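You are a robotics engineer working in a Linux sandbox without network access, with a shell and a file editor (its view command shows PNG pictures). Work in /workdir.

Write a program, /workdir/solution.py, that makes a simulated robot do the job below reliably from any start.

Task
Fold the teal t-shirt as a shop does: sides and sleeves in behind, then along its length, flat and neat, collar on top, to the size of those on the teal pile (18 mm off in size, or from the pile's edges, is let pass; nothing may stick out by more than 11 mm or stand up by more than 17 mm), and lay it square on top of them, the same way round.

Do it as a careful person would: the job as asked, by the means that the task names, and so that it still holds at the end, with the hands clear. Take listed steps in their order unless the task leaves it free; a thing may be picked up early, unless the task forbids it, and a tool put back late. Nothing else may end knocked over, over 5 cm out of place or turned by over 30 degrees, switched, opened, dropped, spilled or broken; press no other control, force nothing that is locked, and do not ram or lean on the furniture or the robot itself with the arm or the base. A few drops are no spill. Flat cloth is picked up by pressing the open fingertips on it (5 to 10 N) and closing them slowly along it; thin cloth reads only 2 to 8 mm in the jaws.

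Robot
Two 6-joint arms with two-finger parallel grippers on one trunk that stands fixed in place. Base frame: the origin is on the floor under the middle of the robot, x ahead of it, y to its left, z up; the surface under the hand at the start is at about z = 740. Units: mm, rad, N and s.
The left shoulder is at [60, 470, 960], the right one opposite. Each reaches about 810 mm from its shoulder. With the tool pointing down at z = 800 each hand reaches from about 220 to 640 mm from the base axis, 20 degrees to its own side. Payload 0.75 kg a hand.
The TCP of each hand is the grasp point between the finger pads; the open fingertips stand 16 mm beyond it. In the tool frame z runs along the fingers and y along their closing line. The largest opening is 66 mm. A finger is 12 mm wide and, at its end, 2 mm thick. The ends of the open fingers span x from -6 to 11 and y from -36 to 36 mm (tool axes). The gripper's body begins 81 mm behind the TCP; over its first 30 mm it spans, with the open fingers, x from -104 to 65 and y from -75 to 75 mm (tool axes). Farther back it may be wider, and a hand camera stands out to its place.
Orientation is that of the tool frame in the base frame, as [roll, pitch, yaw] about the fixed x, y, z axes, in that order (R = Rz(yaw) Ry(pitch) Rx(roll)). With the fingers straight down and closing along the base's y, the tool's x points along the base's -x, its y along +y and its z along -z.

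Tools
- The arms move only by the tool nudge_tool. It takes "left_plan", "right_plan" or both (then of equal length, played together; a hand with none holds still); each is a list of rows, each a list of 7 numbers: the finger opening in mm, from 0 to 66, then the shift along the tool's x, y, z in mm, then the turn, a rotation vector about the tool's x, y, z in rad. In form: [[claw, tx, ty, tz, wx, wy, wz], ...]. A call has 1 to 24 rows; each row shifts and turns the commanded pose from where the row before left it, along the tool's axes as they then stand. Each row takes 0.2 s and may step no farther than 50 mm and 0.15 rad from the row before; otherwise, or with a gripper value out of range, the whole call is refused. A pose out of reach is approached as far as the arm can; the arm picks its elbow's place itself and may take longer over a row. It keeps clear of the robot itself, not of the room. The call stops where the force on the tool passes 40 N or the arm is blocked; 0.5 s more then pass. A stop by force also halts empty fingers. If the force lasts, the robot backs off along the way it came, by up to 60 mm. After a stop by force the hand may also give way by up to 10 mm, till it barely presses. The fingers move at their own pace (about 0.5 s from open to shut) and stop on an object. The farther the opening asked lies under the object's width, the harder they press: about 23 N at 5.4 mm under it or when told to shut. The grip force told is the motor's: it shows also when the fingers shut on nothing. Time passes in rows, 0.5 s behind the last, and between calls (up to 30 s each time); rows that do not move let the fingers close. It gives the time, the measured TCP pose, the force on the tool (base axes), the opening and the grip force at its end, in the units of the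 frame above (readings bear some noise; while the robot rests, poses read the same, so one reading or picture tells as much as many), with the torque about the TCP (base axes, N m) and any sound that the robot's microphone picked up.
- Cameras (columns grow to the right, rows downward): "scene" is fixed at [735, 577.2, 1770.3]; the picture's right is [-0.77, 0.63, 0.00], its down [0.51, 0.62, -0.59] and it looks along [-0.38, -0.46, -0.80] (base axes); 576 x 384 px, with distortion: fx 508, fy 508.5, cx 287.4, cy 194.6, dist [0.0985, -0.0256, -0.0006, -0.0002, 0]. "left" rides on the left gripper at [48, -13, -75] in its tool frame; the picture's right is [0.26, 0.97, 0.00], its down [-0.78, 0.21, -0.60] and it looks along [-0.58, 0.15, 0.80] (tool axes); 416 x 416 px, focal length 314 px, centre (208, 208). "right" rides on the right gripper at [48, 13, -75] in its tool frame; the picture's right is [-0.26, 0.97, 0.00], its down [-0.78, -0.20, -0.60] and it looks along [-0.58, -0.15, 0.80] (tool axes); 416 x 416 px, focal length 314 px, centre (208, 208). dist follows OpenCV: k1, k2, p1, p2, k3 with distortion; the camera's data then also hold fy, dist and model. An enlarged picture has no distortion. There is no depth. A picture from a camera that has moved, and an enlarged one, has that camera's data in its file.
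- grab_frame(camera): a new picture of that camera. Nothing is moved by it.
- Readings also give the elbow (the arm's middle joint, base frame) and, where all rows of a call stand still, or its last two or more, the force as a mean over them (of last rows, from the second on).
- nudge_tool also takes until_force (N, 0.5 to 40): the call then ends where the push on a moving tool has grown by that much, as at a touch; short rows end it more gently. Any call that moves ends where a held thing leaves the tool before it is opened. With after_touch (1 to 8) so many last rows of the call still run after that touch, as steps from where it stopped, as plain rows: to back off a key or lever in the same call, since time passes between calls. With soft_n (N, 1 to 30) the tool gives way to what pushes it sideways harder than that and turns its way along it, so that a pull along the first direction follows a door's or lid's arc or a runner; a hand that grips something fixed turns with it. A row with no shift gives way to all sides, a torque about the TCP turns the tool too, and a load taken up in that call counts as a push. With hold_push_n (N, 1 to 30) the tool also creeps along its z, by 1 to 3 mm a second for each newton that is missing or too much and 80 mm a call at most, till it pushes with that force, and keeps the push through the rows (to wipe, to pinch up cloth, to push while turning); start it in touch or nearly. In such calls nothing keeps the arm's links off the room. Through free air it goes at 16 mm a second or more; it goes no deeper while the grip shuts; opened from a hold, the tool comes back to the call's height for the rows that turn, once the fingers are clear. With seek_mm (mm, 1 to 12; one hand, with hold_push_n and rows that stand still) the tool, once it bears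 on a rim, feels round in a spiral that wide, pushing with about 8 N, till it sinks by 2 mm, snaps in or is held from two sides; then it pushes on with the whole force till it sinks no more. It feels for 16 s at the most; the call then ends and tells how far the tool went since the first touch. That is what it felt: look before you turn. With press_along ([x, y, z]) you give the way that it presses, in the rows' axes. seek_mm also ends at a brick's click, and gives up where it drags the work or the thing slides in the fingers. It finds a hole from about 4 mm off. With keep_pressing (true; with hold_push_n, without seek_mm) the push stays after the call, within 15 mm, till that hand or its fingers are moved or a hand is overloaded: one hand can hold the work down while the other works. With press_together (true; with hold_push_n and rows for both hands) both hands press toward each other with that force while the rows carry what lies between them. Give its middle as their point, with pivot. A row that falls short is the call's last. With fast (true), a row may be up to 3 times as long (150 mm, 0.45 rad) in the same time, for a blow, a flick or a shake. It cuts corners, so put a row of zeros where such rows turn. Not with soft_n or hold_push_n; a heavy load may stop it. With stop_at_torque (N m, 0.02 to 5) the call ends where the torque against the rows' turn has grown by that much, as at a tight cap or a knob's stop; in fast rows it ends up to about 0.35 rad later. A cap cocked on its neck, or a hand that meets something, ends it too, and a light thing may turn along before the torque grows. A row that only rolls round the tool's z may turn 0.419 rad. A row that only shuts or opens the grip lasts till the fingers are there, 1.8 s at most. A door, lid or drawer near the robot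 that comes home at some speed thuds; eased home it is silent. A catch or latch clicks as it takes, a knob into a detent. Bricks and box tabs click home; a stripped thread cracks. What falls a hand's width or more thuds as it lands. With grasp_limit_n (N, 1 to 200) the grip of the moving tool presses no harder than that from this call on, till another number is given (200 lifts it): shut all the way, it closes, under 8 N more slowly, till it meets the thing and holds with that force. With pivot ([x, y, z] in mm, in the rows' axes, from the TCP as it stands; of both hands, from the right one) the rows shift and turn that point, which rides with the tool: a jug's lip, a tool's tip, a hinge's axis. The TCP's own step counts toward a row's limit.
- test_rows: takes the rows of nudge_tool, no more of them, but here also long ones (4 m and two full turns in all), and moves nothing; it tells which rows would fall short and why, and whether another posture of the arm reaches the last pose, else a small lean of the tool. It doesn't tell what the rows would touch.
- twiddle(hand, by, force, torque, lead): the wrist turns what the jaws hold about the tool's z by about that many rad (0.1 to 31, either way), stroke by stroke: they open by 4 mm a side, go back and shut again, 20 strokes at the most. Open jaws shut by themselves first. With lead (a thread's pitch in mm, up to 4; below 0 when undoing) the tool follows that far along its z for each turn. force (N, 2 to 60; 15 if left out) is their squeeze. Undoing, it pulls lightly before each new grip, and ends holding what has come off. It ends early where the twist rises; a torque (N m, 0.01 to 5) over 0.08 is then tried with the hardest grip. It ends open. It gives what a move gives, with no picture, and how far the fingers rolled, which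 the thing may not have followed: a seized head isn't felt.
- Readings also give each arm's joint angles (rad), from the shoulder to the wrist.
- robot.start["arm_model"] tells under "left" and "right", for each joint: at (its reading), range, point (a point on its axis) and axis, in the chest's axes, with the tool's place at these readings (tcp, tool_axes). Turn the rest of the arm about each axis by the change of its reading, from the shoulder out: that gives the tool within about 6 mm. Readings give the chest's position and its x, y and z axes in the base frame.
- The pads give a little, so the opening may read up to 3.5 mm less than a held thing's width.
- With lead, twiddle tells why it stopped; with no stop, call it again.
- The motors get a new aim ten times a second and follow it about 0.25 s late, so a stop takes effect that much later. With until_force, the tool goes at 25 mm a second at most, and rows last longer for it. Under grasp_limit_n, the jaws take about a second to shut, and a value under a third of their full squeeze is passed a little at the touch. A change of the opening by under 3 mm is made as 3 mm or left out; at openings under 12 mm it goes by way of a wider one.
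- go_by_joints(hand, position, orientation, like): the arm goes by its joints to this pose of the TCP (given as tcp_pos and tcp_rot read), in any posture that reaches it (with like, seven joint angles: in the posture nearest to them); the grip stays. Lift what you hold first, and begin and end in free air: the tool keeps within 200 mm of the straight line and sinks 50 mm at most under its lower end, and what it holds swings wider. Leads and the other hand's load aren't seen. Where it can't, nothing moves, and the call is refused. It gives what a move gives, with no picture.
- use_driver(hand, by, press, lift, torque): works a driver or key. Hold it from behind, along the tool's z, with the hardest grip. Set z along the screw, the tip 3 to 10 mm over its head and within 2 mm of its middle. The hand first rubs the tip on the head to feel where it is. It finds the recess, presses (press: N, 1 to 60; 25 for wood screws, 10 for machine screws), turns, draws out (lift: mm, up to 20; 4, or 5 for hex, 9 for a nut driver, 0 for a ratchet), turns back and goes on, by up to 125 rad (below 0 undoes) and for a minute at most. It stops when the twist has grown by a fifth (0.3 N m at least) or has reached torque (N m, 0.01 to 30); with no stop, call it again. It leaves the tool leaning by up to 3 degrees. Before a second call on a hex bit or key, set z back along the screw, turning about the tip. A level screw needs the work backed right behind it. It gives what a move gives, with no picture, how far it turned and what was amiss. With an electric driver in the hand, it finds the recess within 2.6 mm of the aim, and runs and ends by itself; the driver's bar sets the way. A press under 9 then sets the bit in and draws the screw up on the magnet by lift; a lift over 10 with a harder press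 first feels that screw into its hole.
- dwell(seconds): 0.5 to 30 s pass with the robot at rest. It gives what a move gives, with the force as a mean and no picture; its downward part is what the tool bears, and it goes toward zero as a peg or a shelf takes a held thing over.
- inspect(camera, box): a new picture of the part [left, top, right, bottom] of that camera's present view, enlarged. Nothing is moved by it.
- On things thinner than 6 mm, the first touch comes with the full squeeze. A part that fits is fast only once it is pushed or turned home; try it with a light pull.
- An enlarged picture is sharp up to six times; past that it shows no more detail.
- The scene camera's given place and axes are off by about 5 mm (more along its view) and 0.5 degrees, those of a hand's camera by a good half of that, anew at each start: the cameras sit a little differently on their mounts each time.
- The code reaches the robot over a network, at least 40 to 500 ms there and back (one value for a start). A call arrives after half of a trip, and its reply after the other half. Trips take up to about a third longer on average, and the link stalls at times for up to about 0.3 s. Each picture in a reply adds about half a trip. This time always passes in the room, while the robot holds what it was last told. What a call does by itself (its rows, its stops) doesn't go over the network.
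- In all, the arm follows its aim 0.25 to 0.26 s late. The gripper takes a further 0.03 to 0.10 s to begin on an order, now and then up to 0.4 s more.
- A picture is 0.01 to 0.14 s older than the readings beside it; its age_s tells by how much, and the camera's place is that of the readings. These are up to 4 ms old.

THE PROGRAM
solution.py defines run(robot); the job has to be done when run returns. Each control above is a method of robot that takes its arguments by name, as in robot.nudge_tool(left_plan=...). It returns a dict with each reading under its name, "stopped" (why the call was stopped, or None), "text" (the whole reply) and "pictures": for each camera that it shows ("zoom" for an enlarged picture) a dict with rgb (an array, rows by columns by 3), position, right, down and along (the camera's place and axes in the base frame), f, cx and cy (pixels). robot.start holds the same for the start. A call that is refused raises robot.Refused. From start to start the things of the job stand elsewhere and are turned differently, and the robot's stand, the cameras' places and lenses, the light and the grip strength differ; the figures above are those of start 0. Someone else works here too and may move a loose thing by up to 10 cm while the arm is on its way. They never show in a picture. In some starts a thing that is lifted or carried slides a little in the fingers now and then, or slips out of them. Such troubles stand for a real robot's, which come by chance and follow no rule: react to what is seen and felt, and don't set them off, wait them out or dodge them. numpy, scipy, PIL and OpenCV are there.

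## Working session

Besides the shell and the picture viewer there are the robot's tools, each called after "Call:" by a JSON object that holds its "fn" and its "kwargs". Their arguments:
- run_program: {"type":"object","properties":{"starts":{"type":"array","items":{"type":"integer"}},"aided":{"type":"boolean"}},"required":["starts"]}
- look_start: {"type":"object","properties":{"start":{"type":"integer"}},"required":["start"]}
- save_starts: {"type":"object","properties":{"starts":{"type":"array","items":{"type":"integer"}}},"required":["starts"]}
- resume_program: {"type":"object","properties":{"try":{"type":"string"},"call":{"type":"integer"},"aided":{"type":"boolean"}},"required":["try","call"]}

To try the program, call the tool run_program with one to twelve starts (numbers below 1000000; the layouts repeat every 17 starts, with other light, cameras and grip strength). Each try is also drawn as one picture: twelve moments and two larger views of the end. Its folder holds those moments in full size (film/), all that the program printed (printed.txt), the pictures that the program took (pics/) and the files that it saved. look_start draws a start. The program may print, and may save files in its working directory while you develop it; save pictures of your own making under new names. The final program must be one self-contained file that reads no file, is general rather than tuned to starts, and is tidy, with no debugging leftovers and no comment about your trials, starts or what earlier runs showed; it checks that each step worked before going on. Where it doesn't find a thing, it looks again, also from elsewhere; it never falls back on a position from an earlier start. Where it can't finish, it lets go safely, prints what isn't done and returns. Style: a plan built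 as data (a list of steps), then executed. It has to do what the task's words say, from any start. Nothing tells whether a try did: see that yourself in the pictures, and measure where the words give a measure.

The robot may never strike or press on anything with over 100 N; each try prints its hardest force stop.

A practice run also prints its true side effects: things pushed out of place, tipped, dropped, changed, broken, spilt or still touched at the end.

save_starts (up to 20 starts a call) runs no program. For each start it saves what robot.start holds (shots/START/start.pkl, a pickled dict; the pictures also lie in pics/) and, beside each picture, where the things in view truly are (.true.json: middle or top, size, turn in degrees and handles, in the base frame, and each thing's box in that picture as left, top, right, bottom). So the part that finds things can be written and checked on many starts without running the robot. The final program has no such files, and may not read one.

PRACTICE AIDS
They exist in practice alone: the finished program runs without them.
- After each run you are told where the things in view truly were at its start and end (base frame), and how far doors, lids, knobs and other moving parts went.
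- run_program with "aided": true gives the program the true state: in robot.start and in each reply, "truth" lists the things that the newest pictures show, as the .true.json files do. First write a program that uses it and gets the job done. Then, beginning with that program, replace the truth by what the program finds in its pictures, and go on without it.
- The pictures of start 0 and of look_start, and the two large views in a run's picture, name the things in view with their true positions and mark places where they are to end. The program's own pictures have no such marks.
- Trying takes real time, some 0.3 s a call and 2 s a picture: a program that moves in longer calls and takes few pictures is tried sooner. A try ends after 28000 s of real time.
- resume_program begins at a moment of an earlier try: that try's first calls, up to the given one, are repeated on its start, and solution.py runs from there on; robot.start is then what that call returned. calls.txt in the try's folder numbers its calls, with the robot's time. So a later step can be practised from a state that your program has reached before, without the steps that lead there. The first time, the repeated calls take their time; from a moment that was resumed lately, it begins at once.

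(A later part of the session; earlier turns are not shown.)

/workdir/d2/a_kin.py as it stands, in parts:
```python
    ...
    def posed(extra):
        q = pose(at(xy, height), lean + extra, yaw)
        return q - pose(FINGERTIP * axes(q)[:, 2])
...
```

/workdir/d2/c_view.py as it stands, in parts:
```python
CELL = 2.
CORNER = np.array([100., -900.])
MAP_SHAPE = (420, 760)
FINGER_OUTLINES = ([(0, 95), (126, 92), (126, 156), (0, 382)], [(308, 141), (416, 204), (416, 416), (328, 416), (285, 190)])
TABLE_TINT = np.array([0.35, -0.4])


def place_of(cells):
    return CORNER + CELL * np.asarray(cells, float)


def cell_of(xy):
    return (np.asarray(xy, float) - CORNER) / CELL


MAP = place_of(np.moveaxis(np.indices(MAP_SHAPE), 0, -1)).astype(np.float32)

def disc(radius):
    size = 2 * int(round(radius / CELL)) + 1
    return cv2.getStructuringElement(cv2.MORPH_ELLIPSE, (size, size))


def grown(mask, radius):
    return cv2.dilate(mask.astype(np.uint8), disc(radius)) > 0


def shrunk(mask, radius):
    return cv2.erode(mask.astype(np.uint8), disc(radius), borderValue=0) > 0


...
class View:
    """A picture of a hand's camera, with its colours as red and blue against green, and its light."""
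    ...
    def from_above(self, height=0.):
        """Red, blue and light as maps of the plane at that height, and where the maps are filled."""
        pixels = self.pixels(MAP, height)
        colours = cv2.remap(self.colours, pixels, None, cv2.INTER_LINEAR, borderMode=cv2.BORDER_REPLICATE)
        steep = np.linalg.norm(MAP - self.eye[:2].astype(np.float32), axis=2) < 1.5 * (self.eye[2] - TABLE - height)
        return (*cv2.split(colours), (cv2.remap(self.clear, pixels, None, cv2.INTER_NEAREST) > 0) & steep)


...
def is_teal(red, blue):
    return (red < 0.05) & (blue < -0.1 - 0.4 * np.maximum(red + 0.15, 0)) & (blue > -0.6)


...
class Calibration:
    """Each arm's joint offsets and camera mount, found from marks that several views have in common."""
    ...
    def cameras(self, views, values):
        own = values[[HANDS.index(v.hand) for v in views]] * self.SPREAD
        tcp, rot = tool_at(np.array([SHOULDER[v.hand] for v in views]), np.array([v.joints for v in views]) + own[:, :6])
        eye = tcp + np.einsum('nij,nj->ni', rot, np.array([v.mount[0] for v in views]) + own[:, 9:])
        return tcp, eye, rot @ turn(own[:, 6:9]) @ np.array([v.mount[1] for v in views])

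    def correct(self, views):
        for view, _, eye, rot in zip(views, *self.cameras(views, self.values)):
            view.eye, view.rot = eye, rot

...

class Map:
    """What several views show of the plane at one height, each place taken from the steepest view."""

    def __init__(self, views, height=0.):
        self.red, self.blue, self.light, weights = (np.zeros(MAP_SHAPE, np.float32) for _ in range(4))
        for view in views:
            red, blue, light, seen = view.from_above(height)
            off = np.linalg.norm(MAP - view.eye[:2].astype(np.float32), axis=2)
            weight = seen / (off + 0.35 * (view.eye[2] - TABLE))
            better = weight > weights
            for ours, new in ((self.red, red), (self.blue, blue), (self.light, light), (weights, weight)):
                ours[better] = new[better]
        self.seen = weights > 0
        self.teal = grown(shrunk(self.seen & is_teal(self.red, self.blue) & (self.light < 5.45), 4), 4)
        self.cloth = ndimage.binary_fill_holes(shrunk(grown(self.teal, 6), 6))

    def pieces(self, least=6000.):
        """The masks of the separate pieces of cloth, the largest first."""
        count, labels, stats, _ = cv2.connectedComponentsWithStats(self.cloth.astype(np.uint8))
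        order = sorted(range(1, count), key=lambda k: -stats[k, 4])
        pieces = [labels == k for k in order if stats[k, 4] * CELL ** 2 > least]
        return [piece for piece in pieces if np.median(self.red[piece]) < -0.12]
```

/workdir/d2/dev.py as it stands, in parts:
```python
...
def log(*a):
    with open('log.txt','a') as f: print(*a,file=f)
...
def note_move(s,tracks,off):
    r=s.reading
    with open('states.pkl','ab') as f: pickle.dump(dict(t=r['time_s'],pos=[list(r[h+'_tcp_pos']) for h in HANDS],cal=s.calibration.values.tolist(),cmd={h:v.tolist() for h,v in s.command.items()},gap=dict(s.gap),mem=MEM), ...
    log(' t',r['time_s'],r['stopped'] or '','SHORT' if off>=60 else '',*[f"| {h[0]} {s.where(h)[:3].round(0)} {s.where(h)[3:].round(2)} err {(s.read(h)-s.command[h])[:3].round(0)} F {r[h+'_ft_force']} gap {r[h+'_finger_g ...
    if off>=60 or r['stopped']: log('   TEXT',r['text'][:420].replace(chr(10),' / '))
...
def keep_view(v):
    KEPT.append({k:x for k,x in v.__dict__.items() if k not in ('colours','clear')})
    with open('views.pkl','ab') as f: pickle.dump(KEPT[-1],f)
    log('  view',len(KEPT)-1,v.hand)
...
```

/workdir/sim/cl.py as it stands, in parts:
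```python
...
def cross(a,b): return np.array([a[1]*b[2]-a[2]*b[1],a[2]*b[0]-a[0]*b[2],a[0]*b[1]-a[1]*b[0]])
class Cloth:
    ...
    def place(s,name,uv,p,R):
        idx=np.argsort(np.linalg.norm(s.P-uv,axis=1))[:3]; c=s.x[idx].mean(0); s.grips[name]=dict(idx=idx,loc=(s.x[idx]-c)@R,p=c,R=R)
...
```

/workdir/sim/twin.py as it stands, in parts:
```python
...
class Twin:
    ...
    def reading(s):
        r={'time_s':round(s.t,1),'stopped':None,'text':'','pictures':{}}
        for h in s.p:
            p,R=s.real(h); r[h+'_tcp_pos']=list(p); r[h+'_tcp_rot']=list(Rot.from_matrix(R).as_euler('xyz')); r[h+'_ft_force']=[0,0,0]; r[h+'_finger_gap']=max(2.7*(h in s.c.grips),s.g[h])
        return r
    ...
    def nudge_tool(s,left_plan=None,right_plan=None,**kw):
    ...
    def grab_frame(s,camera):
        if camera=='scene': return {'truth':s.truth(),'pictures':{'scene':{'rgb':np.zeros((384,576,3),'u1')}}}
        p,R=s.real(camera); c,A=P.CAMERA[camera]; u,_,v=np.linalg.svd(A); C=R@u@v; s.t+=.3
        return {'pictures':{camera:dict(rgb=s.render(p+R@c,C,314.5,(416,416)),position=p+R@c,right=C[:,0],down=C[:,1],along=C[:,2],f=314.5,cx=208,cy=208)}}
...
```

View /tmp/a.png

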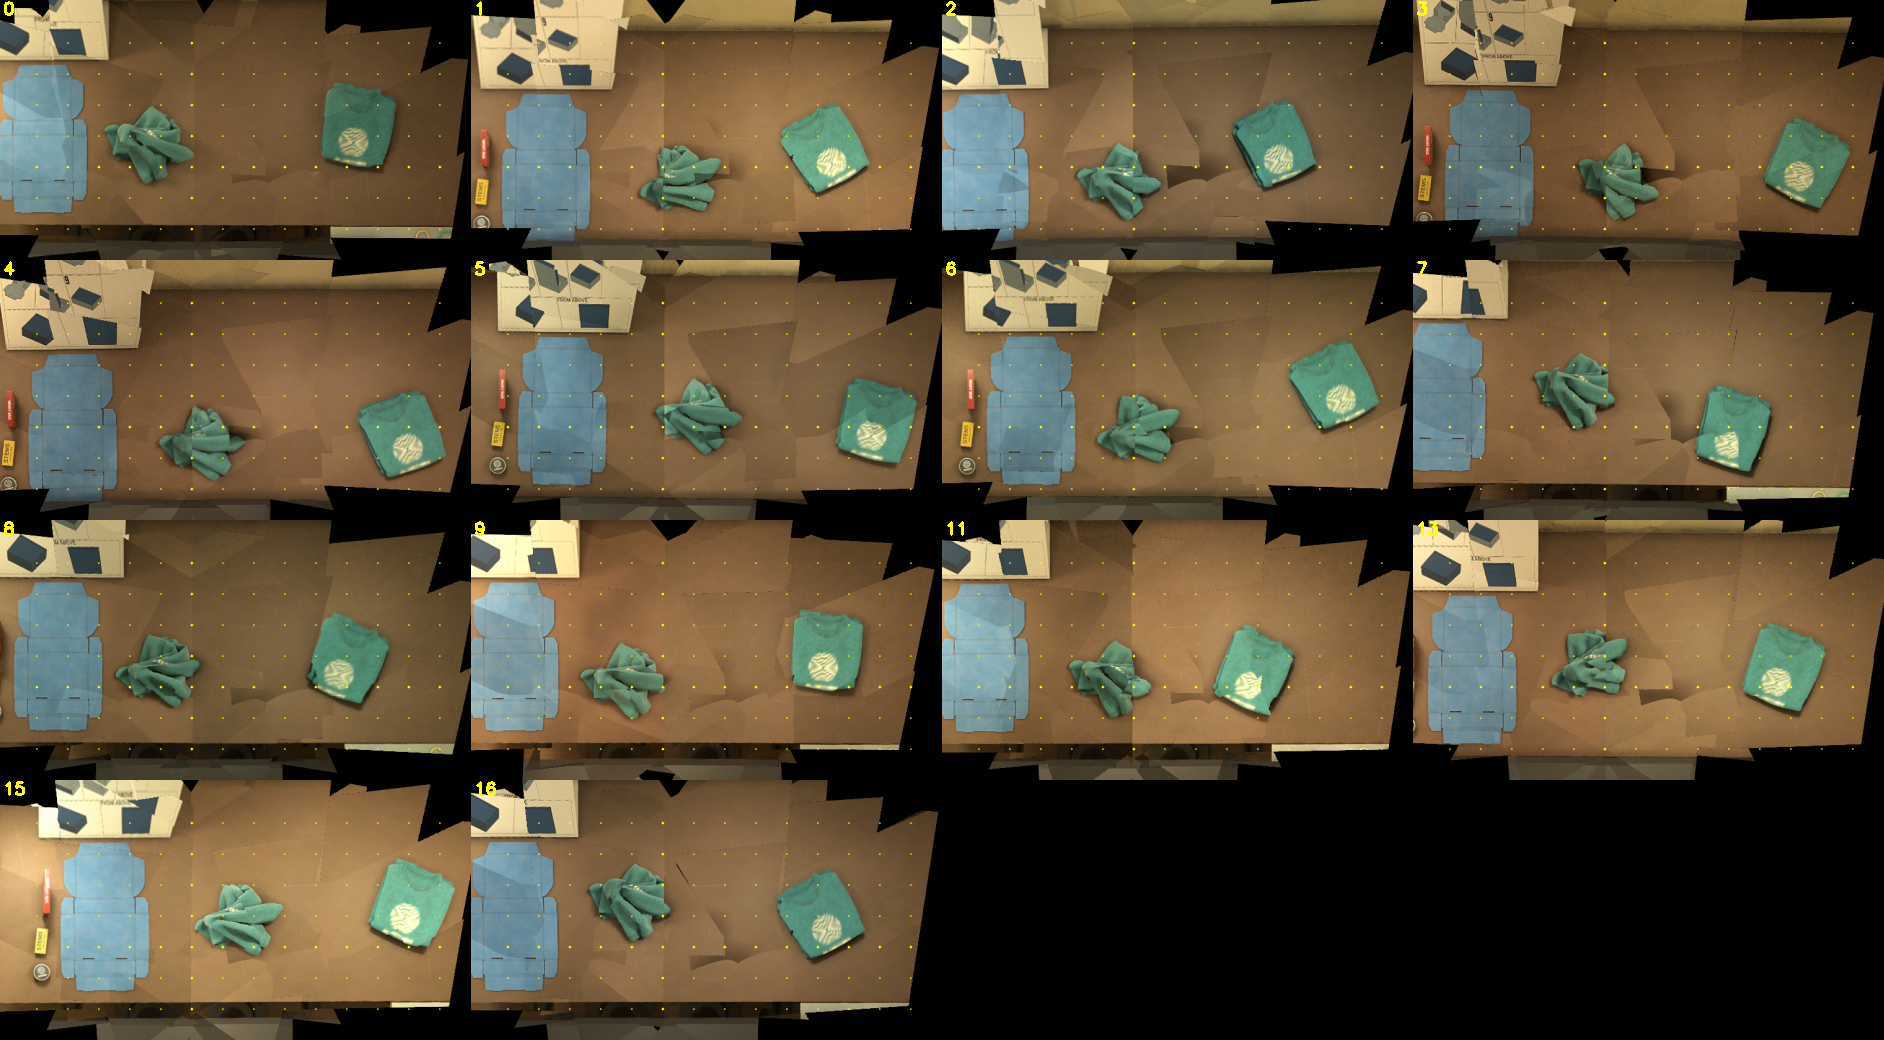

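```bash
mkdir -p /workdir/d3 && cd /workdir/d3 && cat > a.py <<'E'
"""Folds the teal t-shirt as a shop does and lays it on the teal pile.

The hands spread the shirt face up, tuck each side in behind, and fold the strip along its length as they lay it
on the pile. The pile lies beyond the left hand's reach, so the right hand slides it near and back again.
"""
import numpy as np
import cv2
from scipy import ndimage, optimize
from scipy.spatial.transform import Rotation


class Trouble(Exception):
    """A step did not have its effect."""


def expect(condition, otherwise):
    if not condition:
        raise Trouble(otherwise)


# ---------------------------------------------------------------- the arms' geometry

HANDS = ('left', 'right')
SIDE = {'left': 1, 'right': -1}
OTHER = {'left': 'right', 'right': 'left'}
UP = np.array([0., 0., 1.])
TABLE, TRUNK_FRONT, TRUNK_TOP = 740., 172., 830.
SHOULDER = {'left': np.array([60., 470., 960.]), 'right': np.array([60., -470., 960.])}
UPPER_ARM, FOREARM, WRIST, BEND = 305.85, 300., 199.7, 0.196
LIMITS = np.array([[-2.95, 2.95], [-1.7, 1.2], [0.55, 3.], [-2.3, 2.3], [0.15, 2.1], [-2.9, 2.9]])
FINGERTIP, OPEN = 16., 66.
GRIPPER_BODY = np.array([[x, s * y, z] for x, y, z in ((-104, 35, -81), (70, 35, -70), (20, 70, -81), (-20, 70, -81))
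                         for s in (1, -1)], float)
CAMERA = {'left': (np.array([48., -13., -75.]), np.array([[.26, .97, 0.], [-.78, .21, -.6], [-.58, .15, .8]]).T),
          'right': (np.array([48., 13., -75.]), np.array([[-.26, .97, 0.], [-.78, -.2, -.6], [-.58, -.15, .8]]).T)}


def unit(v):
    v = np.asarray(v, float)
    return v / max(np.linalg.norm(v), 1e-9)


def way(angle):
    return np.array([np.cos(angle), np.sin(angle)])


def angle_of(v):
    return float(np.arctan2(v[1], v[0]))


def across(v):
    return np.array([-v[1], v[0]])


def wrap(angle):
    return (angle + np.pi) % (2 * np.pi) - np.pi


def spin(v, angle):
    c, s = np.cos(angle), np.sin(angle)
    return np.stack([v[..., 0] * c - v[..., 1] * s, v[..., 0] * s + v[..., 1] * c], -1)


def turn(vector):
    return Rotation.from_rotvec(vector).as_matrix()


def at(xy, height):
    return np.array([xy[0], xy[1], TABLE + height])


def azimuth(hand, p):
    return angle_of(np.asarray(p[:2]) - SHOULDER[hand][:2])


def pose(p, lean=(0., 0.), yaw=0.):
    """A tool pose as six numbers: its place, the way its fingers lean from straight down, and its yaw."""
    return np.array([*p, *lean, yaw], float)


def shift(xy=(0., 0.), rise=0.):
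    return pose([*xy, rise])


def axes(q):
    return turn([q[4], -q[3], 0.]) @ turn([0., 0., q[5]]) @ np.diag([-1., 1., -1.])


def fingertips(q):
    return q[:3] + FINGERTIP * axes(q)[:, 2]


def pose_of(hand, p, rot):
    z = rot[:, 2]
    lean = unit(z[:2]) * np.arccos(np.clip(-z[2], -1, 1))
    y = turn([lean[1], -lean[0], 0.]).T @ rot[:, 1]
    ahead = azimuth(hand, p - WRIST * z)
    return pose(p, lean, ahead + wrap(angle_of(y) - np.pi / 2 - ahead))


def joints(hand, q):
    """The arm's joint angles at a pose, or None beyond its reach."""
    rot = axes(q)
    w = q[:3] - rot[:, 2] * WRIST - SHOULDER[hand]
    d = np.linalg.norm(w)
    if not 60 < d < UPPER_ARM + FOREARM - 0.5:
        return None
    rise = np.arctan2(w[2], np.hypot(w[0], w[1]))
    upper = rise + np.arccos((UPPER_ARM ** 2 + d * d - FOREARM ** 2) / (2 * UPPER_ARM * d))
    fore = rise - np.arccos((FOREARM ** 2 + d * d - UPPER_ARM ** 2) / (2 * FOREARM * d))
    m = (turn([0., 0., angle_of(w)]) @ turn([0., -fore, 0.])).T @ rot @ np.array([[0, 0, -1.], [0, 1, 0], [1, 0, 0]])
    wrist = np.arctan2(m[1, 0], -m[2, 0]), np.arccos(np.clip(m[0, 0], -1, 1)), np.arctan2(m[0, 1], m[0, 2])
    return np.array([angle_of(w), np.pi / 2 - upper - BEND, upper + BEND - fore, *wrist])


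def tool_at(shoulder, j):
    """The TCP's place and axes at these joint angles; takes one posture or many."""
    base, upper, fore = j[..., 0], j[..., 1] + BEND, j[..., 1] + j[..., 2] - np.pi / 2
    out = UPPER_ARM * np.sin(upper) + FOREARM * np.cos(fore)
    wrist = np.stack([out * np.cos(base), out * np.sin(base), UPPER_ARM * np.cos(upper) - FOREARM * np.sin(fore)], -1)
    rot = (Rotation.from_euler('ZY', np.stack([base, fore], -1)) * Rotation.from_euler('XYX', j[..., 3:])).as_matrix()
    rot = rot @ np.array([[0, 0, 1.], [0, 1, 0], [-1, 0, 0]])
    return shoulder + wrist + WRIST * rot[..., 2], rot


def with_offsets(hand, q, offsets):
    """The pose that the tool has if the joints stand off by these angles."""
    j = joints(hand, q)
    if j is None:
        return q
    moved = pose_of(hand, *tool_at(SHOULDER[hand], j + offsets))
    moved[5] = q[5] + wrap(moved[5] - q[5])
    return moved


def reaches(hand, q):
    """Whether the arm gets to a pose within its joints' ranges and with the gripper clear of the trunk."""
    j, body = joints(hand, q), q[:3] + GRIPPER_BODY @ axes(q).T
    room = np.hypot(np.maximum(body[:, 0] - TRUNK_FRONT, 0), np.maximum(body[:, 2] - TRUNK_TOP, 0)).min()
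    return j is not None and (LIMITS[:, 0] < j).all() and (j < LIMITS[:, 1]).all() and room > 12


def leaning_out(hand, xy, posed):
    """The first pose that the arm reaches as the lean that is added to it grows outward."""
    outward = way(azimuth(hand, xy))
    for extra in np.arange(0., 2.2, 0.02):
        q = posed(extra * outward)
        j = joints(hand, q)
        if j is not None and j[1] < LIMITS[1, 1] and j[2] > LIMITS[2, 0] and j[4] < LIMITS[4, 1]:
            return q
    return posed(0. * outward)


def within_reach(hand, q):
    return leaning_out(hand, q, lambda extra: pose(q[:3], q[3:5] + extra, q[5]))


def tipped(xy, height, yaw, lean):
    """The pose with the fingertips at this place."""
    q = pose(at(xy, height), lean, yaw)
    return q - pose(FINGERTIP * axes(q)[:, 2])


def fingers_at(hand, xy, height, yaw, lean=(0., 0.)):
    """The pose with the fingertips at this place, leaning outward as far as the arm needs."""
    return leaning_out(hand, xy, lambda extra: tipped(xy, height, yaw, lean + extra))


def aloft(hand, p, yaw=None):
    """An easy pose for the hand at a place in free air."""
    ahead = azimuth(hand, p)
    return pose(p, 0.4 * way(ahead), ahead if yaw is None else yaw)


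def parked(hand):
    return aloft(hand, [360, SIDE[hand] * 330, 1060])


def looking(hand, eye, target, down=None):
    """The pose that puts a hand's camera at eye, looking at a place on the table, the picture's bottom toward down."""
    eye = np.asarray(eye, float)
    along = unit(at(target, 0) - eye)
    down = np.append(way(SIDE[hand] * np.pi / 2 if down is None else down), 0.)
    down = unit(down - along * (down @ along))
    u, _, v = np.linalg.svd(CAMERA[hand][1])
    rot = np.column_stack([np.cross(down, along), down, along]) @ (u @ v).T
    return pose_of(hand, eye - rot @ CAMERA[hand][0], rot)


def looking_down(hand, xy):
    """The pose with the camera straight over a place, which then shows between the fingers."""
    ahead = azimuth(hand, xy)
    return looking(hand, [*xy, 1270.], xy + 135 * way(ahead), ahead + np.pi)


def pinch_pose(hand, xy, yaws, height=0., least_lean=0., most_turn=1.3):
    """Level fingertips at xy, as near to one of the yaws and as upright as reach allows; None if there is no such pose."""
    ahead = azimuth(hand, xy)
    for off in (o for o in (0, .1, -.1, .2, -.2, .3, -.3, .45, -.45, .6, -.6, .9, -.9, 1.2, -1.2) if abs(o) <= most_turn):
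        for tilt in np.arange(least_lean, 0.9, 0.05):
            for yaw in (ahead + wrap(y + off - ahead) for y in yaws):
                for lean in (tilt, -tilt) if tilt < 0.56 and not least_lean else (tilt,):
                    q = tipped(xy, height, yaw, lean * way(yaw))
                    if reaches(hand, q + shift(rise=60)) and reaches(hand, q + shift(rise=-15)):
                        return q
    return None


E
python3 - <<'E'
s=open('/workdir/d2/c_view.py').read()
s='# ---------------------------------------------------------------- seeing\n\n'+s
a=s.index('class Map:')
s=s[:a]+'''class Map:
    """What several views show of the plane at one height, each place taken from the steepest view."""

    def __init__(self, views, height=0.):
        self.red, blue, light, weights = (np.zeros(MAP_SHAPE, np.float32) for _ in range(4))
        for view in views:
            *layers, seen = view.from_above(height)
            off = np.linalg.norm(MAP - view.eye[:2].astype(np.float32), axis=2)
            weight = seen / (off + 0.35 * (view.eye[2] - TABLE))
            better = weight > weights
            for ours, new in zip((self.red, blue, light, weights), (*layers, weight)):
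                ours[better] = new[better]
        self.teal = grown(shrunk((weights > 0) & is_teal(self.red, blue) & (light < 5.45), 4), 4)
        self.cloth = ndimage.binary_fill_holes(shrunk(grown(self.teal, 6), 6))

    def pieces(self, without=False, least=4000.):
        """The separate pieces of teal cloth, the largest first."""
        count, labels, stats, _ = cv2.connectedComponentsWithStats((self.cloth & ~np.asarray(without)).astype(np.uint8))
        order = sorted(range(1, count), key=lambda k: -stats[k, 4])
        masks = [labels == k for k in order if stats[k, 4] * CELL ** 2 > least]
        return [Shape(mask, mask & ~self.teal) for mask in masks if np.median(self.red[mask]) < -0.12]


class Shape:
    """A piece of cloth as the map shows it."""

    def __init__(self, mask, ink):
        self.mask, self.ink, self.points = mask, ink, MAP[mask].astype(float)
        self.middle, self.area = self.points.mean(0), mask.sum() * CELL ** 2
        contours = cv2.findContours(mask.astype(np.uint8), cv2.RETR_EXTERNAL, cv2.CHAIN_APPROX_NONE)[0]
        self.outline = place_of(max(contours, key=len)[:, 0, ::-1])

    def tip(self, toward):
        """Where the cloth reaches farthest that way, and the way that it points there."""
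        reach = self.outline @ unit(toward)
        tip = self.outline[reach > reach.max() - 3].mean(0)
        tip = self.outline[np.linalg.norm(self.outline - tip, axis=1).argmin()]
        return tip, unit(tip - self.points[np.linalg.norm(self.points - tip, axis=1) < 45].mean(0))

    def span(self, origin, along, breadth=1e4):
        """From where to where the cloth lies on a line, or in a band round it."""
        offsets = self.points - origin
        lengths = (offsets @ along)[np.abs(offsets @ across(along)) < breadth]
        expect(len(lengths) > 20, 'the cloth does not lie where it was laid')
        return np.percentile(lengths, [0.2, 99.8])

    def edges(self, origin, along, stations):
        """How far the right and the left edge lie to the left of a line, at these lengths along it."""
        return np.array([self.span(origin + along * length, across(along), 4) for length in stations]).T

    def axis(self, origin, along, stations, weights=(0.5, 0.5)):
        """The line that runs with the edges: half way between them, or with other weights nearer to one."""
        for _ in range(3):
            slope, offset = np.polyfit(stations, np.array(weights) @ self.edges(origin, along, stations), 1)
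            origin, along = origin + across(along) * offset, way(angle_of(along) + np.arctan(slope))
        return origin, along

    def box(self, near_angle):
        """The least box round the cloth: its place and turn, and its size."""
        middle, size, degrees = cv2.minAreaRect(self.outline.astype(np.float32))
        quarters = np.round((near_angle - np.radians(degrees)) / (np.pi / 2))
        return np.array([*middle, np.radians(degrees) + quarters * np.pi / 2]), np.array(size[::-1] if quarters % 2 else size)

    def emblem(self):
        """The middle of the round print on the chest, or None if it does not show."""
        stamp = disc(EMBLEM_RADIUS).astype(np.float32)
        share = cv2.filter2D(self.ink.astype(np.float32), -1, stamp / stamp.sum())
        return MAP[share > share.max() - 0.04].mean(0).astype(float) if share.max() > 0.4 else None


'''
s=s.replace("TABLE_TINT = np.array([0.35, -0.4])\n","TABLE_TINT = np.array([0.35, -0.4])\nEMBLEM_RADIUS = 42.\n").replace('''def cell_of(xy):
    return (np.asarray(xy, float) - CORNER) / CELL


''','')
open('/workdir/d3/b.py','w').write(s)
E
cat > c.py <<'E'
# ---------------------------------------------------------------- moving

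CLOSING = ((0, 1), (0, 1), (0.2, 1), (0.55, 0.7), (0.9, 0.35), (1, 0))


def twist(a, b):
    return 20 * Rotation.from_matrix(axes(a).T @ axes(a + (b - a) / 20)).magnitude()


def apart(a, b):
    return np.linalg.norm((a - b)[:3]) + 200 * Rotation.from_matrix(axes(a).T @ axes(b)).magnitude()


def rows_needed(legs, step, angle):
    return 1 + int(max(max(np.linalg.norm((b - a)[:3]) / step, twist(a, b) / angle) for a, b in legs.values()))


def path(*stations):
    """Turns a list of poses for both hands into a list for each hand."""
    return {h: [station[h] for station in stations] for h in stations[0]}


class Arms:
    """Moves the hands along true poses in the base frame, and looks through their cameras."""

    def __init__(self, robot):
        self.robot, self.reading, self.calibration = robot, robot.start, Calibration()
        self.command = {h: self.read(h) for h in HANDS}
        self.gap = dict.fromkeys(HANDS, OPEN)

    def read(self, hand):
        rot = Rotation.from_euler('xyz', self.reading[hand + '_tcp_rot']).as_matrix()
        return pose_of(hand, np.array(self.reading[hand + '_tcp_pos'], float), rot)

    def where(self, hand):
        return with_offsets(hand, self.read(hand), self.calibration.offsets(hand))

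    def aim(self, hand, rise=0.):
        return with_offsets(hand, self.command[hand], self.calibration.offsets(hand)) + shift(rise=rise)

    def command_for(self, hand, q):
        return with_offsets(hand, within_reach(hand, q), -self.calibration.offsets(hand))

    def holds(self, hand, least=0.5):
        return self.gap[hand] == 0 and least < self.reading[hand + '_finger_gap'] < 22

    def view(self, hand):
        view = View(hand, self.robot.grab_frame(camera=hand)['pictures'][hand], self.read(hand))
        self.calibration.correct([view])
        lag = (self.read(hand) - self.command[hand])[:3]
        self.command[hand][:3] += lag - np.clip(lag, -10, 10)
        keep_view(view)  # DEV
        return view

    def look(self, **poses):
        self.move(gaps=dict.fromkeys(poses, OPEN), **poses)
        return [self.view(h) for h in poses]

    def play(self, tracks, **options):
        """Plays equally long lists of (commanded pose, gap), one for each hand named."""
        count, done, short = len(next(iter(tracks.values()))), 0, 0
        while done < count:
            size, plans = min(24, count - done), {}
            for hand, track in tracks.items():
                before, rows = self.command[hand], []
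                for q, gap in track[done:done + size]:
                    rot = axes(before)
                    rows.append([float(v) for v in (gap, *(rot.T @ (q - before)[:3]),
                                                    *Rotation.from_matrix(rot.T @ axes(q)).as_rotvec())])
                    before = q
                plans[hand + '_plan'] = rows
            self.reading = self.robot.nudge_tool(**plans, **options)
            off = [max(apart(self.read(h), track[done + k][0]) for h, track in tracks.items()) for k in range(size)]
            last = size - 1 if off[-1] < 60 else int(np.argmin(off))
            for hand, track in tracks.items():
                self.command[hand], self.gap[hand] = track[done + last][0].copy(), track[done + last][1]
            note_move(self, tracks, off[-1])  # DEV
            short += off[-1] >= 60
            if self.reading['stopped'] or short > 2:
                self.command.update({h: self.read(h) for h in tracks})
                raise Trouble(self.reading['stopped'] or 'a hand fell short of its aim')
            done += last + 1

    def move(self, step=45., gaps=None, rest=0, **paths):
        """Takes the hands together through lists of poses; the fingers go to gaps as they set off."""
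        gaps = {h: (gaps or {}).get(h, self.gap[h]) for h in paths}
        paths = {h: [self.aim(h)] + list(np.atleast_2d(p)) for h, p in paths.items()}
        tracks = {h: [(self.command[h], gaps[h])] for h in paths}
        for leg in range(len(next(iter(paths.values()))) - 1):
            ends = {h: (p[leg], p[leg + 1]) for h, p in paths.items()}
            count = rows_needed(ends, step, 0.125)
            for k in range(1, count + 1):
                pairs = {h: (tracks[h][-1][0], self.command_for(h, a + (b - a) * k / count)) for h, (a, b) in ends.items()}
                parts = rows_needed(pairs, 49, 0.142)
                for hand, (a, b) in pairs.items():
                    tracks[hand] += [(a + (b - a) * i / parts, gaps[hand]) for i in range(1, parts + 1)]
        self.play({h: track[1:] + track[-1:] * rest for h, track in tracks.items()})

    def carry(self, step=45., rest=0, **paths):
        """A move in which the hands that are shut must keep their cloth."""
        self.move(step, rest=rest, **paths)
        expect(all(self.holds(h) for h in HANDS if self.gap[h] == 0), 'the cloth slipped out of a hand')

    def lags(self, **goals):
        """What the soft joints leave between the hands and their goals."""
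        return {h: pose(np.clip((self.aim(h) - self.where(h))[:3], -30, 30)) for h in goals}

    def settle(self, **goals):
        self.move(**{h: goals[h] + lag for h, lag in self.lags(**goals).items()})

    def pinch(self, width, push, **poses):
        """Presses the open fingertips on the cloth under the poses and closes them along it."""
        wanted = poses  # DEV
        poses = {h: q - shift(3.5 * way(azimuth(h, q)) + 5.5 * q[3:5]) for h, q in poses.items()}
        self.move(gaps=dict.fromkeys(poses, width), **{h: [q + shift(rise=75), q + shift(rise=18)] for h, q in poses.items()})
        goals = {h: self.command[h] + pose((q - self.where(h))[:3]) + shift(rise=3) for h, q in poses.items()}
        down = unit(sum(axes(goal).T @ -UP for goal in goals.values()))
        try:
            self.play({h: [(goal, width * share) for _, share in CLOSING] for h, goal in goals.items()},
                      hold_push_n=push, press_along=[float(v) for v in down])
            shut = all(self.reading[h + '_finger_gap'] < 22 for h in poses)
        except Trouble:
            shut = False
        if not shut:
            log('   RECLOSE')  # DEV
            self.play({h: [(self.command[h] - shift(rise=8), 0.)] * 3 for h in poses})
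        for hand in poses:
            self.command[hand][2] = self.read(hand)[2] - 10
            log('   pinch miss', hand, (fingertips(self.where(hand)) - fingertips(wanted[hand])).round(1), 'gap', self.reading[hand + '_finger_gap'])  # DEV

    def grasp(self, width, poses, deeper, push=7., least=1.5):
        """Pinches, and again a little deeper with each hand that has got too little."""
        for _ in range(3):
            self.pinch(width, push, **poses)
            poses = {h: q + shift(deeper[h]) for h, q in poses.items() if not self.holds(h, least)}
            if not poses:
                return
        expect(all(self.holds(h) for h in poses), 'the fingers did not get the cloth')

    def release(self, hands, gap, wipe=(0., 0.), rise=130.):
        """Opens the fingers while they wipe that way, then lifts them off the cloth."""
        try:
            self.play({h: [(self.command[h] + shift(wipe) * gone, gap * share)
                           for gone, share in ((.25, .35), (.6, .7), (.9, 1), (1, 1))] for h in hands})
        except Trouble as trouble:
            print('while letting go:', trouble)
        self.move(gaps=dict.fromkeys(hands, gap), **{h: [self.aim(h, 40), self.aim(h, rise)] for h in hands})


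class Pair:
    """Both hands with cloth between them, placed as one; the heading is the way from the right hand to the left."""

    def __init__(self, arms):
        self.start = {h: arms.where(h) for h in HANDS}
        left, right = (fingertips(self.start[h])[:2] for h in HANDS)
        self.middle, self.span = (left + right) / 2, np.linalg.norm(left - right)
        self.heading = np.pi / 2 + wrap(angle_of(left - right) - np.pi / 2)
        log('PAIR', self.middle.round(1), round(self.span, 1), round(self.heading, 3))  # DEV

    def __call__(self, middle, heading, height, forward=0., inward=(0., 0.), keep=0., slack=0.):
        """The fingers lean forward and inward by so much, and keep this share of the slant that they pinched with."""
        line, poses = way(heading), {}
        for (hand, side), toward in zip(SIDE.items(), inward):
            start = self.start[hand]
            square = np.pi * np.round((start[5] - self.heading) / np.pi)
            yaw = heading + square + keep * (start[5] - self.heading - square)
            lean = -forward * across(line) - side * toward * line + keep * spin(start[3:5], heading - self.heading)
            poses[hand] = fingers_at(hand, middle + side * line * (self.span - slack) / 2, height, yaw, lean)
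        return poses


E
cat > d.py <<'E'
# ---------------------------------------------------------------- sliding the pile

PILE_HALF = np.array([120., 107.])
PILE_TOP, PILE_GYRATION = 41., 88.


def footprint(place, margin):
    """The map's cells under the pile when it has this place (x, y, turn)."""
    return (np.abs(spin(MAP - place[:2], -place[2])) < PILE_HALF + margin).all(2)


def beyond(v):
    return np.maximum(v, 0)


def grid(*ranges):
    return np.stack(np.meshgrid(*ranges, indexing='ij'), -1).reshape(-1, len(ranges))


class Push:
    """The arcs that take the pile from places to others when the right fingertips push on one of its faces."""

    def __init__(self, start, end, left_limit):
        start, end = np.broadcast_arrays(np.atleast_2d(start), np.atleast_2d(end))
        change = end - start
        turned = change[:, 2]
        self.travel = np.hypot(change[:, 0], change[:, 1]) / np.sinc(turned / 2 / np.pi) + 1e-6
        heading = np.arctan2(change[:, 1], change[:, 0]) - turned / 2 - start[:, 2]
        face = np.round(heading / (np.pi / 2)).astype(int)
        skew, depth, breadth = heading - face * np.pi / 2, PILE_HALF[face % 2], PILE_HALF[1 - face % 2]
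        ideal_spot = (-turned / self.travel * PILE_GYRATION ** 2 - depth * np.sin(skew)) / np.cos(skew)
        spot = np.clip(ideal_spot, 48 - breadth, breadth - 48)
        share = np.linspace(0, 1, 13)[:, None]
        chord = self.travel * share * np.sinc(turned * share / 2 / np.pi)
        course = start[:, 2] + heading + turned * share / 2
        self.places = start + np.stack([chord * np.cos(course), chord * np.sin(course), turned * share], -1)
        self.facing = self.places[..., 2] + face * np.pi / 2
        self.tips = self.places[..., :2] + spin(np.stack([-depth - 6, spot], -1), self.facing)
        self.cost = (0.02 * self.travel + 30 * skew ** 2 + 150 * beyond(np.abs(skew) - 0.5) + 8 * (spot / 60) ** 2
                     + 0.8 * beyond(np.abs(ideal_spot - spot) - 12) + 2 * self.clash(left_limit))

    def clash(self, left_limit):
        """By how much the hand leaves its reach, or it or the pile meets the trunk or passes the limit on the left."""
        ahead = np.stack([np.cos(self.facing), np.sin(self.facing)], -1)
        wrist = np.linalg.norm(self.tips - 50 * ahead - SHOULDER['right'][:2], axis=-1)
        hand = (beyond(wrist - 600) + beyond(230 - wrist) + beyond(self.tips[..., 1] + 25 - left_limit)
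                + beyond(TRUNK_FRONT + 70 + 90 * beyond(ahead[..., 0]) - self.tips[..., 0]))
        corners = self.places[:, :, None, :2] + spin(PILE_HALF * grid((1, -1), (1, -1)), self.places[..., 2:])
        pile = (beyond(TRUNK_FRONT + 45 - corners[..., 0]) + beyond(corners[..., 1] - left_limit)).max(2)
        return hand.max(0) + beyond(pile - pile[0]).max(0)


def off_goal(places, goal, weights):
    change = np.atleast_2d(places) - goal
    return np.linalg.norm(np.column_stack([spin(change[:, :2], -goal[2]), change[:, 2]]) * weights, axis=1)


def next_push(place, goal, weights, left_limit):
    """The best push: to a place near the goal, or to one from which a second push gets there."""
    near = goal + grid(np.arange(-24, 25, 4), np.arange(-24, 25, 4), np.arange(-.2, .21, .025))
    via = grid(np.arange(320, 581, 12), np.arange(-760, -160, 20), np.arange(-.9, .91, .1))
    second = Push(via, goal, left_limit)
    costs = np.append(0.5 * Push(place, near, left_limit).cost + 1.5 * off_goal(near, goal, weights),
                      0.35 * Push(place, via, left_limit).cost + 0.5 * second.cost + 0.015 * second.travel + 12)
    return Push(place, np.vstack([near, via])[costs.argmin()], left_limit), costs.min()


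def push_pile(arms, push):
    """Pushes low on the bottom shirt, stretch by stretch, with the height put right before each."""
    facing, tips = push.facing[:, 0], push.tips[:, 0]
    ahead = azimuth('right', tips[6])
    yaw = facing - facing[6] + ahead + wrap(facing[6] - ahead)

    def pushing(k, back=0., height=V['pushh']):
        return fingers_at('right', tips[k] - back * way(facing[k]), height, yaw[k], V['pushlean'] * way(facing[k]))

    if max(abs(yaw[k] - azimuth('right', pushing(k, 28)[:3] - WRIST * axes(pushing(k, 28))[:, 2])) for k in (0, 6, 12)) > 2.8:
        yaw -= np.pi * np.sign(yaw[6] - ahead)
    arms.move(gaps={'right': OPEN}, right=[pushing(0, 40, 170), pushing(0, 28, 24)], left=[parked('left')] * 2)
    arms.settle(right=pushing(0, 28))
    stride = 1 if push.travel[0] > 240 else 2 if push.travel[0] > 120 else 4
    stations = list(range(0, 13, stride))
    try:
        for stretch in np.array_split(stations, 1 + int(push.travel[0] / 130)):
            lag = arms.lags(right=None)['right']
            arms.move(step=30, right=[pushing(k) + lag * [0.6, 0.6, 0.7, 0, 0, 0] for k in stretch])
        arms.settle(right=pushing(12))
    except Trouble as trouble:
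        print('while sliding the pile:', trouble)
    back = -way(facing[-1])
    arms.move(right=[arms.aim('right', 4) + shift(25 * back), arms.aim('right', 140) + shift(35 * back)])


E
sed -i 's/^CLOSING = .*/CLOSING = (1, 1, 1, 0.7, 0.35, 0)/; s/for _, share in CLOSING/for share in CLOSING/' c.py; cat ../sim/cl.py | head -130
```

```text
"""surrogate cloth: mm, s, unit mass per vertex; table z=0; material coords (s from hem, y)"""
import os; os.environ['OMP_NUM_THREADS']=os.environ['OPENBLAS_NUM_THREADS']='1'
import numpy as np,cv2,scipy.sparse as sp
from scipy.spatial import Delaunay,cKDTree
from scipy.spatial.transform import Rotation as Rot
cv2.setNumThreads(1)
HALF=[(0,0),(0,175),(283,175),(280,226),(358,272),(412,215),(440,150),(479,55),(467,30),(465,0)]
POLY=np.array(HALF+[(s,-y) for s,y in HALF[-2:0:-1]],float); G=9810.; DT=1e-3; TH=3.5
def mesh(h):
    P=[a+(b-a)*k/n for a,b in zip(POLY,np.roll(POLY,-1,0)) for n in [max(1,round(np.linalg.norm(b-a)/h))] for k in range(n)]
    nb=len(P); c=POLY.astype('f4')
    for j in range(-20,21):
        for i in range(40):
            p=((i+.5*(j%2))*h,j*h*.866)
            if cv2.pointPolygonTest(c,p,True)>.5*h: P.append(p)
    P=np.array(P)
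    for it in range(6):
        T=Delaunay(P).simplices; T=T[[cv2.pointPolygonTest(c,tuple(P[t].mean(0)),True)>1 for t in T]]
        E=np.unique(np.sort(np.vstack([T[:,[0,1]],T[:,[1,2]],T[:,[2,0]]]),1),axis=0)
        if it<5:
            A=sp.coo_matrix((np.ones(len(E)),E.T),(len(P),)*2); A=(A+A.T).tocsr(); P[nb:]=((A@P)/np.array(A.sum(1)))[nb:]
    return P,T,E
def dot(a,b): return a[0]*b[0]+a[1]*b[1]+a[2]*b[2]
def cross(a,b): return np.array([a[1]*b[2]-a[2]*b[1],a[2]*b[0]-a[0]*b[2],a[0]*b[1]-a[1]*b[0]])
class Cloth:
    def __init__(s,h=20.,lb=12.,mu=.8,mc=.6,damp=3.,seed=0):
        P,T,E=mesh(h); s.P,s.T,s.E=P,T,E; n=s.n=len(P); s.h,s.mu,s.mc,s.damp=h,mu,mc,damp
        s.rest=np.linalg.norm(P[E[:,0]]-P[E[:,1]],axis=1); m=len(E)
        s.D=sp.csr_matrix((np.tile([1.,-1.],m),E.ravel(),np.arange(m+1)*2),(m,n)); s.DT=s.D.T.tocsr()
        opp={}
        for t in T:
            for k in range(3): opp.setdefault(tuple(sorted((t[k],t[(k+1)%3]))),[]).append(t[(k+2)%3])
        I,V=[],[]; cr=lambda a,b:abs(a[0]*b[1]-a[1]*b[0]); cot=lambda a,b:a@b/cr(a,b)
        for (a,b),o in opp.items():
            if len(o)==2:
                c,d=o; e=P[b]-P[a]; c1,c2,c3,c4=cot(e,P[c]-P[a]),cot(e,P[d]-P[a]),cot(-e,P[c]-P[b]),cot(-e,P[d]-P[b])
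                I+=[a,b,c,d]; V+=list(np.array([c3+c4,c1+c2,-c1-c3,-c2-c4])/np.sqrt((cr(e,P[c]-P[a])+cr(e,P[d]-P[a]))/2))
        K=sp.csr_matrix((V,I,np.arange(len(I)//4+1)*4),(len(I)//4,n)); s.Q=(K.T@K).tocsr()*(G*lb**3/(h*h*.866))*1.2
        s.far=np.linalg.norm(P[:,None]-P[T].mean(1)[None],axis=2)>1.25*h
        s.x=np.column_stack([P,np.full(n,TH/2)])+np.random.default_rng(seed).normal(0,.05,(n,3)); s.v=np.zeros((n,3)); s.t=0
        s.key=np.zeros(0,int); s.side=np.zeros(0); s.slip=np.zeros((3,0)); s.box=None; s.grips={}; s.pull=0; s.frames=[]
    def contacts(s):
        x,T=s.x,s.T; X=x.T; pr=cKDTree(x).sparse_distance_matrix(cKDTree(x[T].mean(1)),s.h*.62+5,output_type='ndarray'); i,t=pr['i'],pr['j']
        k=s.far[i,t]; i,t=i[k],t[k]; A=X[:,T[:,0]]; e1=X[:,T[:,1]]-A; e2=X[:,T[:,2]]-A; N=cross(e1,e2); a2=dot(N,N); g1=cross(e2,N)/a2; g2=cross(N,e1)/a2; N/=np.sqrt(a2)
        r=X[:,i]-A[:,t]; b1,b2,d=dot(r,g1[:,t]),dot(r,g2[:,t]),dot(r,N[:,t]); B=np.array([1-b1-b2,b1,b2]); lo=B.min(0)
        k=(lo>-.2)&(np.abs(d)<TH+5); key=i[k]*len(T)+t[k]; o=np.argsort(key); k=np.flatnonzero(k)[o]; key=key[o]; i,t,B,d,lo=i[k],t[k],B[:,k],d[k],lo[k]
        side=np.sign(d); slip=np.zeros((3,len(i)))
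        if len(s.key):
            j=np.minimum(np.searchsorted(s.key,key),len(s.key)-1); old=s.key[j]==key; keep=old&(np.abs(d)<2.5)&(lo>0); side[keep]=s.side[j[keep]]; slip[:,old]=s.slip[:,j[old]]
        s.key,s.side,s.slip=key,side,slip; s.N=N[:,t]*side; s.w=np.clip(1+lo*5,0,1)
        s.C=sp.csr_matrix((np.vstack([np.ones(len(i)),-B]).T.ravel(),np.column_stack([i,T[t]]).ravel(),np.arange(len(i)+1)*4),(len(i),s.n)); s.CT=s.C.T
    def step(s,held,at):
        x,v=s.x,s.v; y=x+v*.0004; d=s.D@y; l=np.sqrt(np.einsum('ij,ij->i',d,d)); e=l-s.rest
        f=s.DT@(d*(np.where(e>0,-2.2e5*e,-5e4*e)/l)[:,None])-s.Q@(x+v*.01); f[:,2]-=G
        if len(s.key):
            r=(s.C@x).T; u=(s.C@v).T; un=dot(u,s.N); pen=TH-dot(r,s.N); fn=np.maximum(np.minimum(pen,2.5)*4e4-un*40,0)*(pen>0)*s.w
            u=u-un*s.N; s.slip+=u*DT; ft=s.slip*3e4+u*30; k=np.minimum(1,s.mc*fn/(np.sqrt(dot(ft,ft))+1e-6)); s.slip*=k
            f+=s.CT@np.ascontiguousarray((s.N*fn-ft*k).T)
        v=v*(1-s.damp*DT)+f*DT; y=x+v*DT
        pen=np.maximum(TH/2-y[:,2],0); mv=v[:,:2]*DT; y[:,2]+=pen; y[:,:2]-=mv*np.minimum(1,s.mu*pen/(np.hypot(mv[:,0],mv[:,1])+1e-9))[:,None]
        if s.box is not None:
            c,hf,rr=s.box; q=y-c; o=np.sign(q)*np.maximum(np.abs(q)-(hf-rr),0); dd=np.linalg.norm(o,axis=1)+1e-9; k=np.flatnonzero(dd<rr+TH/2)
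            N=o[k]/dd[k,None]; pen=(rr+TH/2-dd[k])[:,None]; mv=(y-x)[k]; mv-=N*(mv*N).sum(1)[:,None]; cor=N*pen-mv*np.minimum(1,s.mu*pen/(np.linalg.norm(mv,axis=1)[:,None]+1e-9)); y[k]+=cor; s.pull=-cor.sum(0)/DT**2/G/s.n
        if len(held): y[held]=at
        s.v=(y-x)/DT; s.x=y; s.t+=1
    def grab(s,name,p,R,w=34.,layers=1,only=None):
        """p fingertip point, R hand frame (column 1 = closing line)"""
        cl=R[:,1]*[1,1,0]; cl/=np.linalg.norm(cl); rd=np.cross(cl,[0,0,1.]); q=s.x-[*p[:2],0]; a,b=q@cl,q@rd
        ok=np.ones(s.n,bool) if only is None else only; cand=list(np.flatnonzero((np.hypot(a,b)<s.h*.9)&ok)); idx=[]
        for _ in range(layers):
            if not cand: break
            k=max(cand,key=lambda k:s.x[k,2]); same=np.linalg.norm(s.P-s.P[k],axis=1)<s.h*1.9; cand=[c for c in cand if not same[c]]
            dd=np.where(same&ok,np.hypot(a/(w/2),b/11),9); idx+=[j for j in np.argsort(dd)[:4 if w>40 else 3]]
        idx=np.array(idx); z=s.x[idx,2]; base=max(z.min()-8,TH/2); to=np.array([*p[:2],0])+np.outer(np.clip(a[idx],-3,3),cl)+np.outer(b[idx],rd); to[:,2]=base+np.maximum(w/2-np.abs(a[idx]),0)*.8+(z-z.min())*.3
        p=np.array([*p[:2],base]); s.grips[name]=dict(idx=idx,loc=(s.x[idx]-p)@R,to=(to-p)@R,p=p,R=R)
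    def place(s,name,uv,p,R):
        idx=np.argsort(np.linalg.norm(s.P-uv,axis=1))[:3]; c=s.x[idx].mean(0); s.grips[name]=dict(idx=idx,loc=(s.x[idx]-c)@R,p=c,R=R)
    def go(s,sec,**to):
        """to[name]=(p,R) or p"""
        n=max(1,int(sec/DT/10)); gs=list(s.grips.items()); held=np.concatenate([g['idx'] for _,g in gs]) if gs else []
        ends={k:(g['p'],g['R'],g['loc'],*((to[k] if isinstance(to[k],tuple) else (to[k],g['R'])) if k in to else (g['p'],g['R'])),g.pop('to',g['loc'])) for k,g in gs}
        def where(f):
            out=[]
            for k,g in gs:
                p0,R0,l0,p1,R1,l1=ends[k]; g['p']=p0+(np.array(p1,float)-p0)*f; g['R']=Rot.from_rotvec(Rot.from_matrix(R1@R0.T).as_rotvec()*f).as_matrix()@R0; g['loc']=l0+(l1-l0)*f
                out.append(g['p']+g['loc']@g['R'].T)
            return np.vstack(out) if out else np.zeros((0,3))
        a=where(0)
        for i in range(n):
            b=where((i+1)/n); s.contacts()
            for j in range(10): s.step(held,a+(b-a)*(j+1)/10)
            a=b
    def path(s,ways,speed=190.):
        for to in ways:
            d=max(np.linalg.norm(np.array(q[0] if isinstance(q,tuple) else q)-s.grips[k]['p']) for k,q in to.items())
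            r=max([Rot.from_matrix(q[1]@s.grips[k]['R'].T).magnitude() for k,q in to.items() if isinstance(q,tuple)]+[0])
            s.go(max(d/speed,r/(speed/100),.1),**to)
    def drop(s,*names,sec=.5):
        for k in names or list(s.grips): s.grips.pop(k)
        s.go(sec)
    def pt(s,uv): return s.x[np.argmin(np.linalg.norm(s.P-uv,axis=1))].round()
    def snap(s,text='',el=90,az=0,c=None,size=260,scale=.48):
        x=s.x-(np.array([*((s.x[:,:2].min(0)+s.x[:,:2].max(0))/2),0]) if c is None else c); e,a=np.radians([el,az])
        eye=np.array([-np.cos(e)*np.cos(a),-np.cos(e)*np.sin(a),np.sin(e)]); rt=np.array([np.sin(a),-np.cos(a),0]); up=np.cross(eye,rt)
        if el<80: x=x-[0,0,s.x[:,2].max()/2]
        uv=np.column_stack([x@rt,-x@up])*scale*2+size; im=np.full((size*2,size*2,3),(50,75,110),'u1'); T=s.T; N=np.cross(x[T[:,1]]-x[T[:,0]],x[T[:,2]]-x[T[:,0]]); N/=np.linalg.norm(N,axis=1)[:,None]
        li=eye*.8+rt*.4+up*.45; sl=np.abs(s.P[T].mean(1)[:,1]); dep=x@eye; zb=np.full(im.shape[:2],-1e9)
        for k,t in enumerate(T):
            p=uv[t]; lo=np.clip(p.min(0).astype(int),0,size*2); hi=np.clip(p.max(0).astype(int)+1,0,size*2); M=np.vstack([p.T,np.ones(3)])
            if abs(np.linalg.det(M))<1e-3: continue
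            Y,X=np.mgrid[lo[1]:hi[1],lo[0]:hi[0]]; b=np.stack([X,Y,X*0+1],-1)@np.linalg.inv(M).T; z=b@dep[t]; ok=(b.min(-1)>-.01)&(z>zb[Y,X]); zb[Y[ok],X[ok]]=z[ok]
            col=np.array([130,190,70] if N[k]@eye>0 else [200,150,90])+(np.array([0,0,90]) if sl[k]>175 else 0); im[Y[ok],X[ok]]=np.clip(col*(.35+.75*abs(N[k]@li)),0,255)
        im[(np.abs(cv2.Laplacian(np.maximum(zb,-999),-1))>2.5)]//=2
        for g in s.grips.values(): q=g['p']-(s.x[0]-x[0]); cv2.circle(im,(int(q@rt*scale*2+size),int(-q@up*scale*2+size)),6,(0,0,255),-1)
        im=cv2.resize(im,(size,size),interpolation=cv2.INTER_AREA); lo,hi=s.x.min(0),s.x.max(0)
        cv2.putText(im,text,(2,11),0,.4,(0,255,255)); cv2.putText(im,f'x{lo[0]:.0f}..{hi[0]:.0f} y{lo[1]:.0f}..{hi[1]:.0f} z{hi[2]:.0f}',(2,size-4),0,.38,(255,255,255)); s.frames.append(im)
def frame(yaw=0.,lean=(0.,0.)): return Rot.from_rotvec([lean[1],-lean[0],0]).as_matrix()@Rot.from_rotvec([0,0,yaw]).as_matrix()
def sheet(rows,name='/tmp/a.png'):
    rows=[np.hstack(r) for r in rows]; W=max(r.shape[1] for r in rows); cv2.imwrite(name,np.vstack([np.pad(r,((0,0),(0,W-r.shape[1]),(0,0))) for r in rows]))
def pmap(f,args):
    from multiprocessing import Pool
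    with Pool(2) as p: return p.map(f,args,1)
S={'L':1,'R':-1}
```

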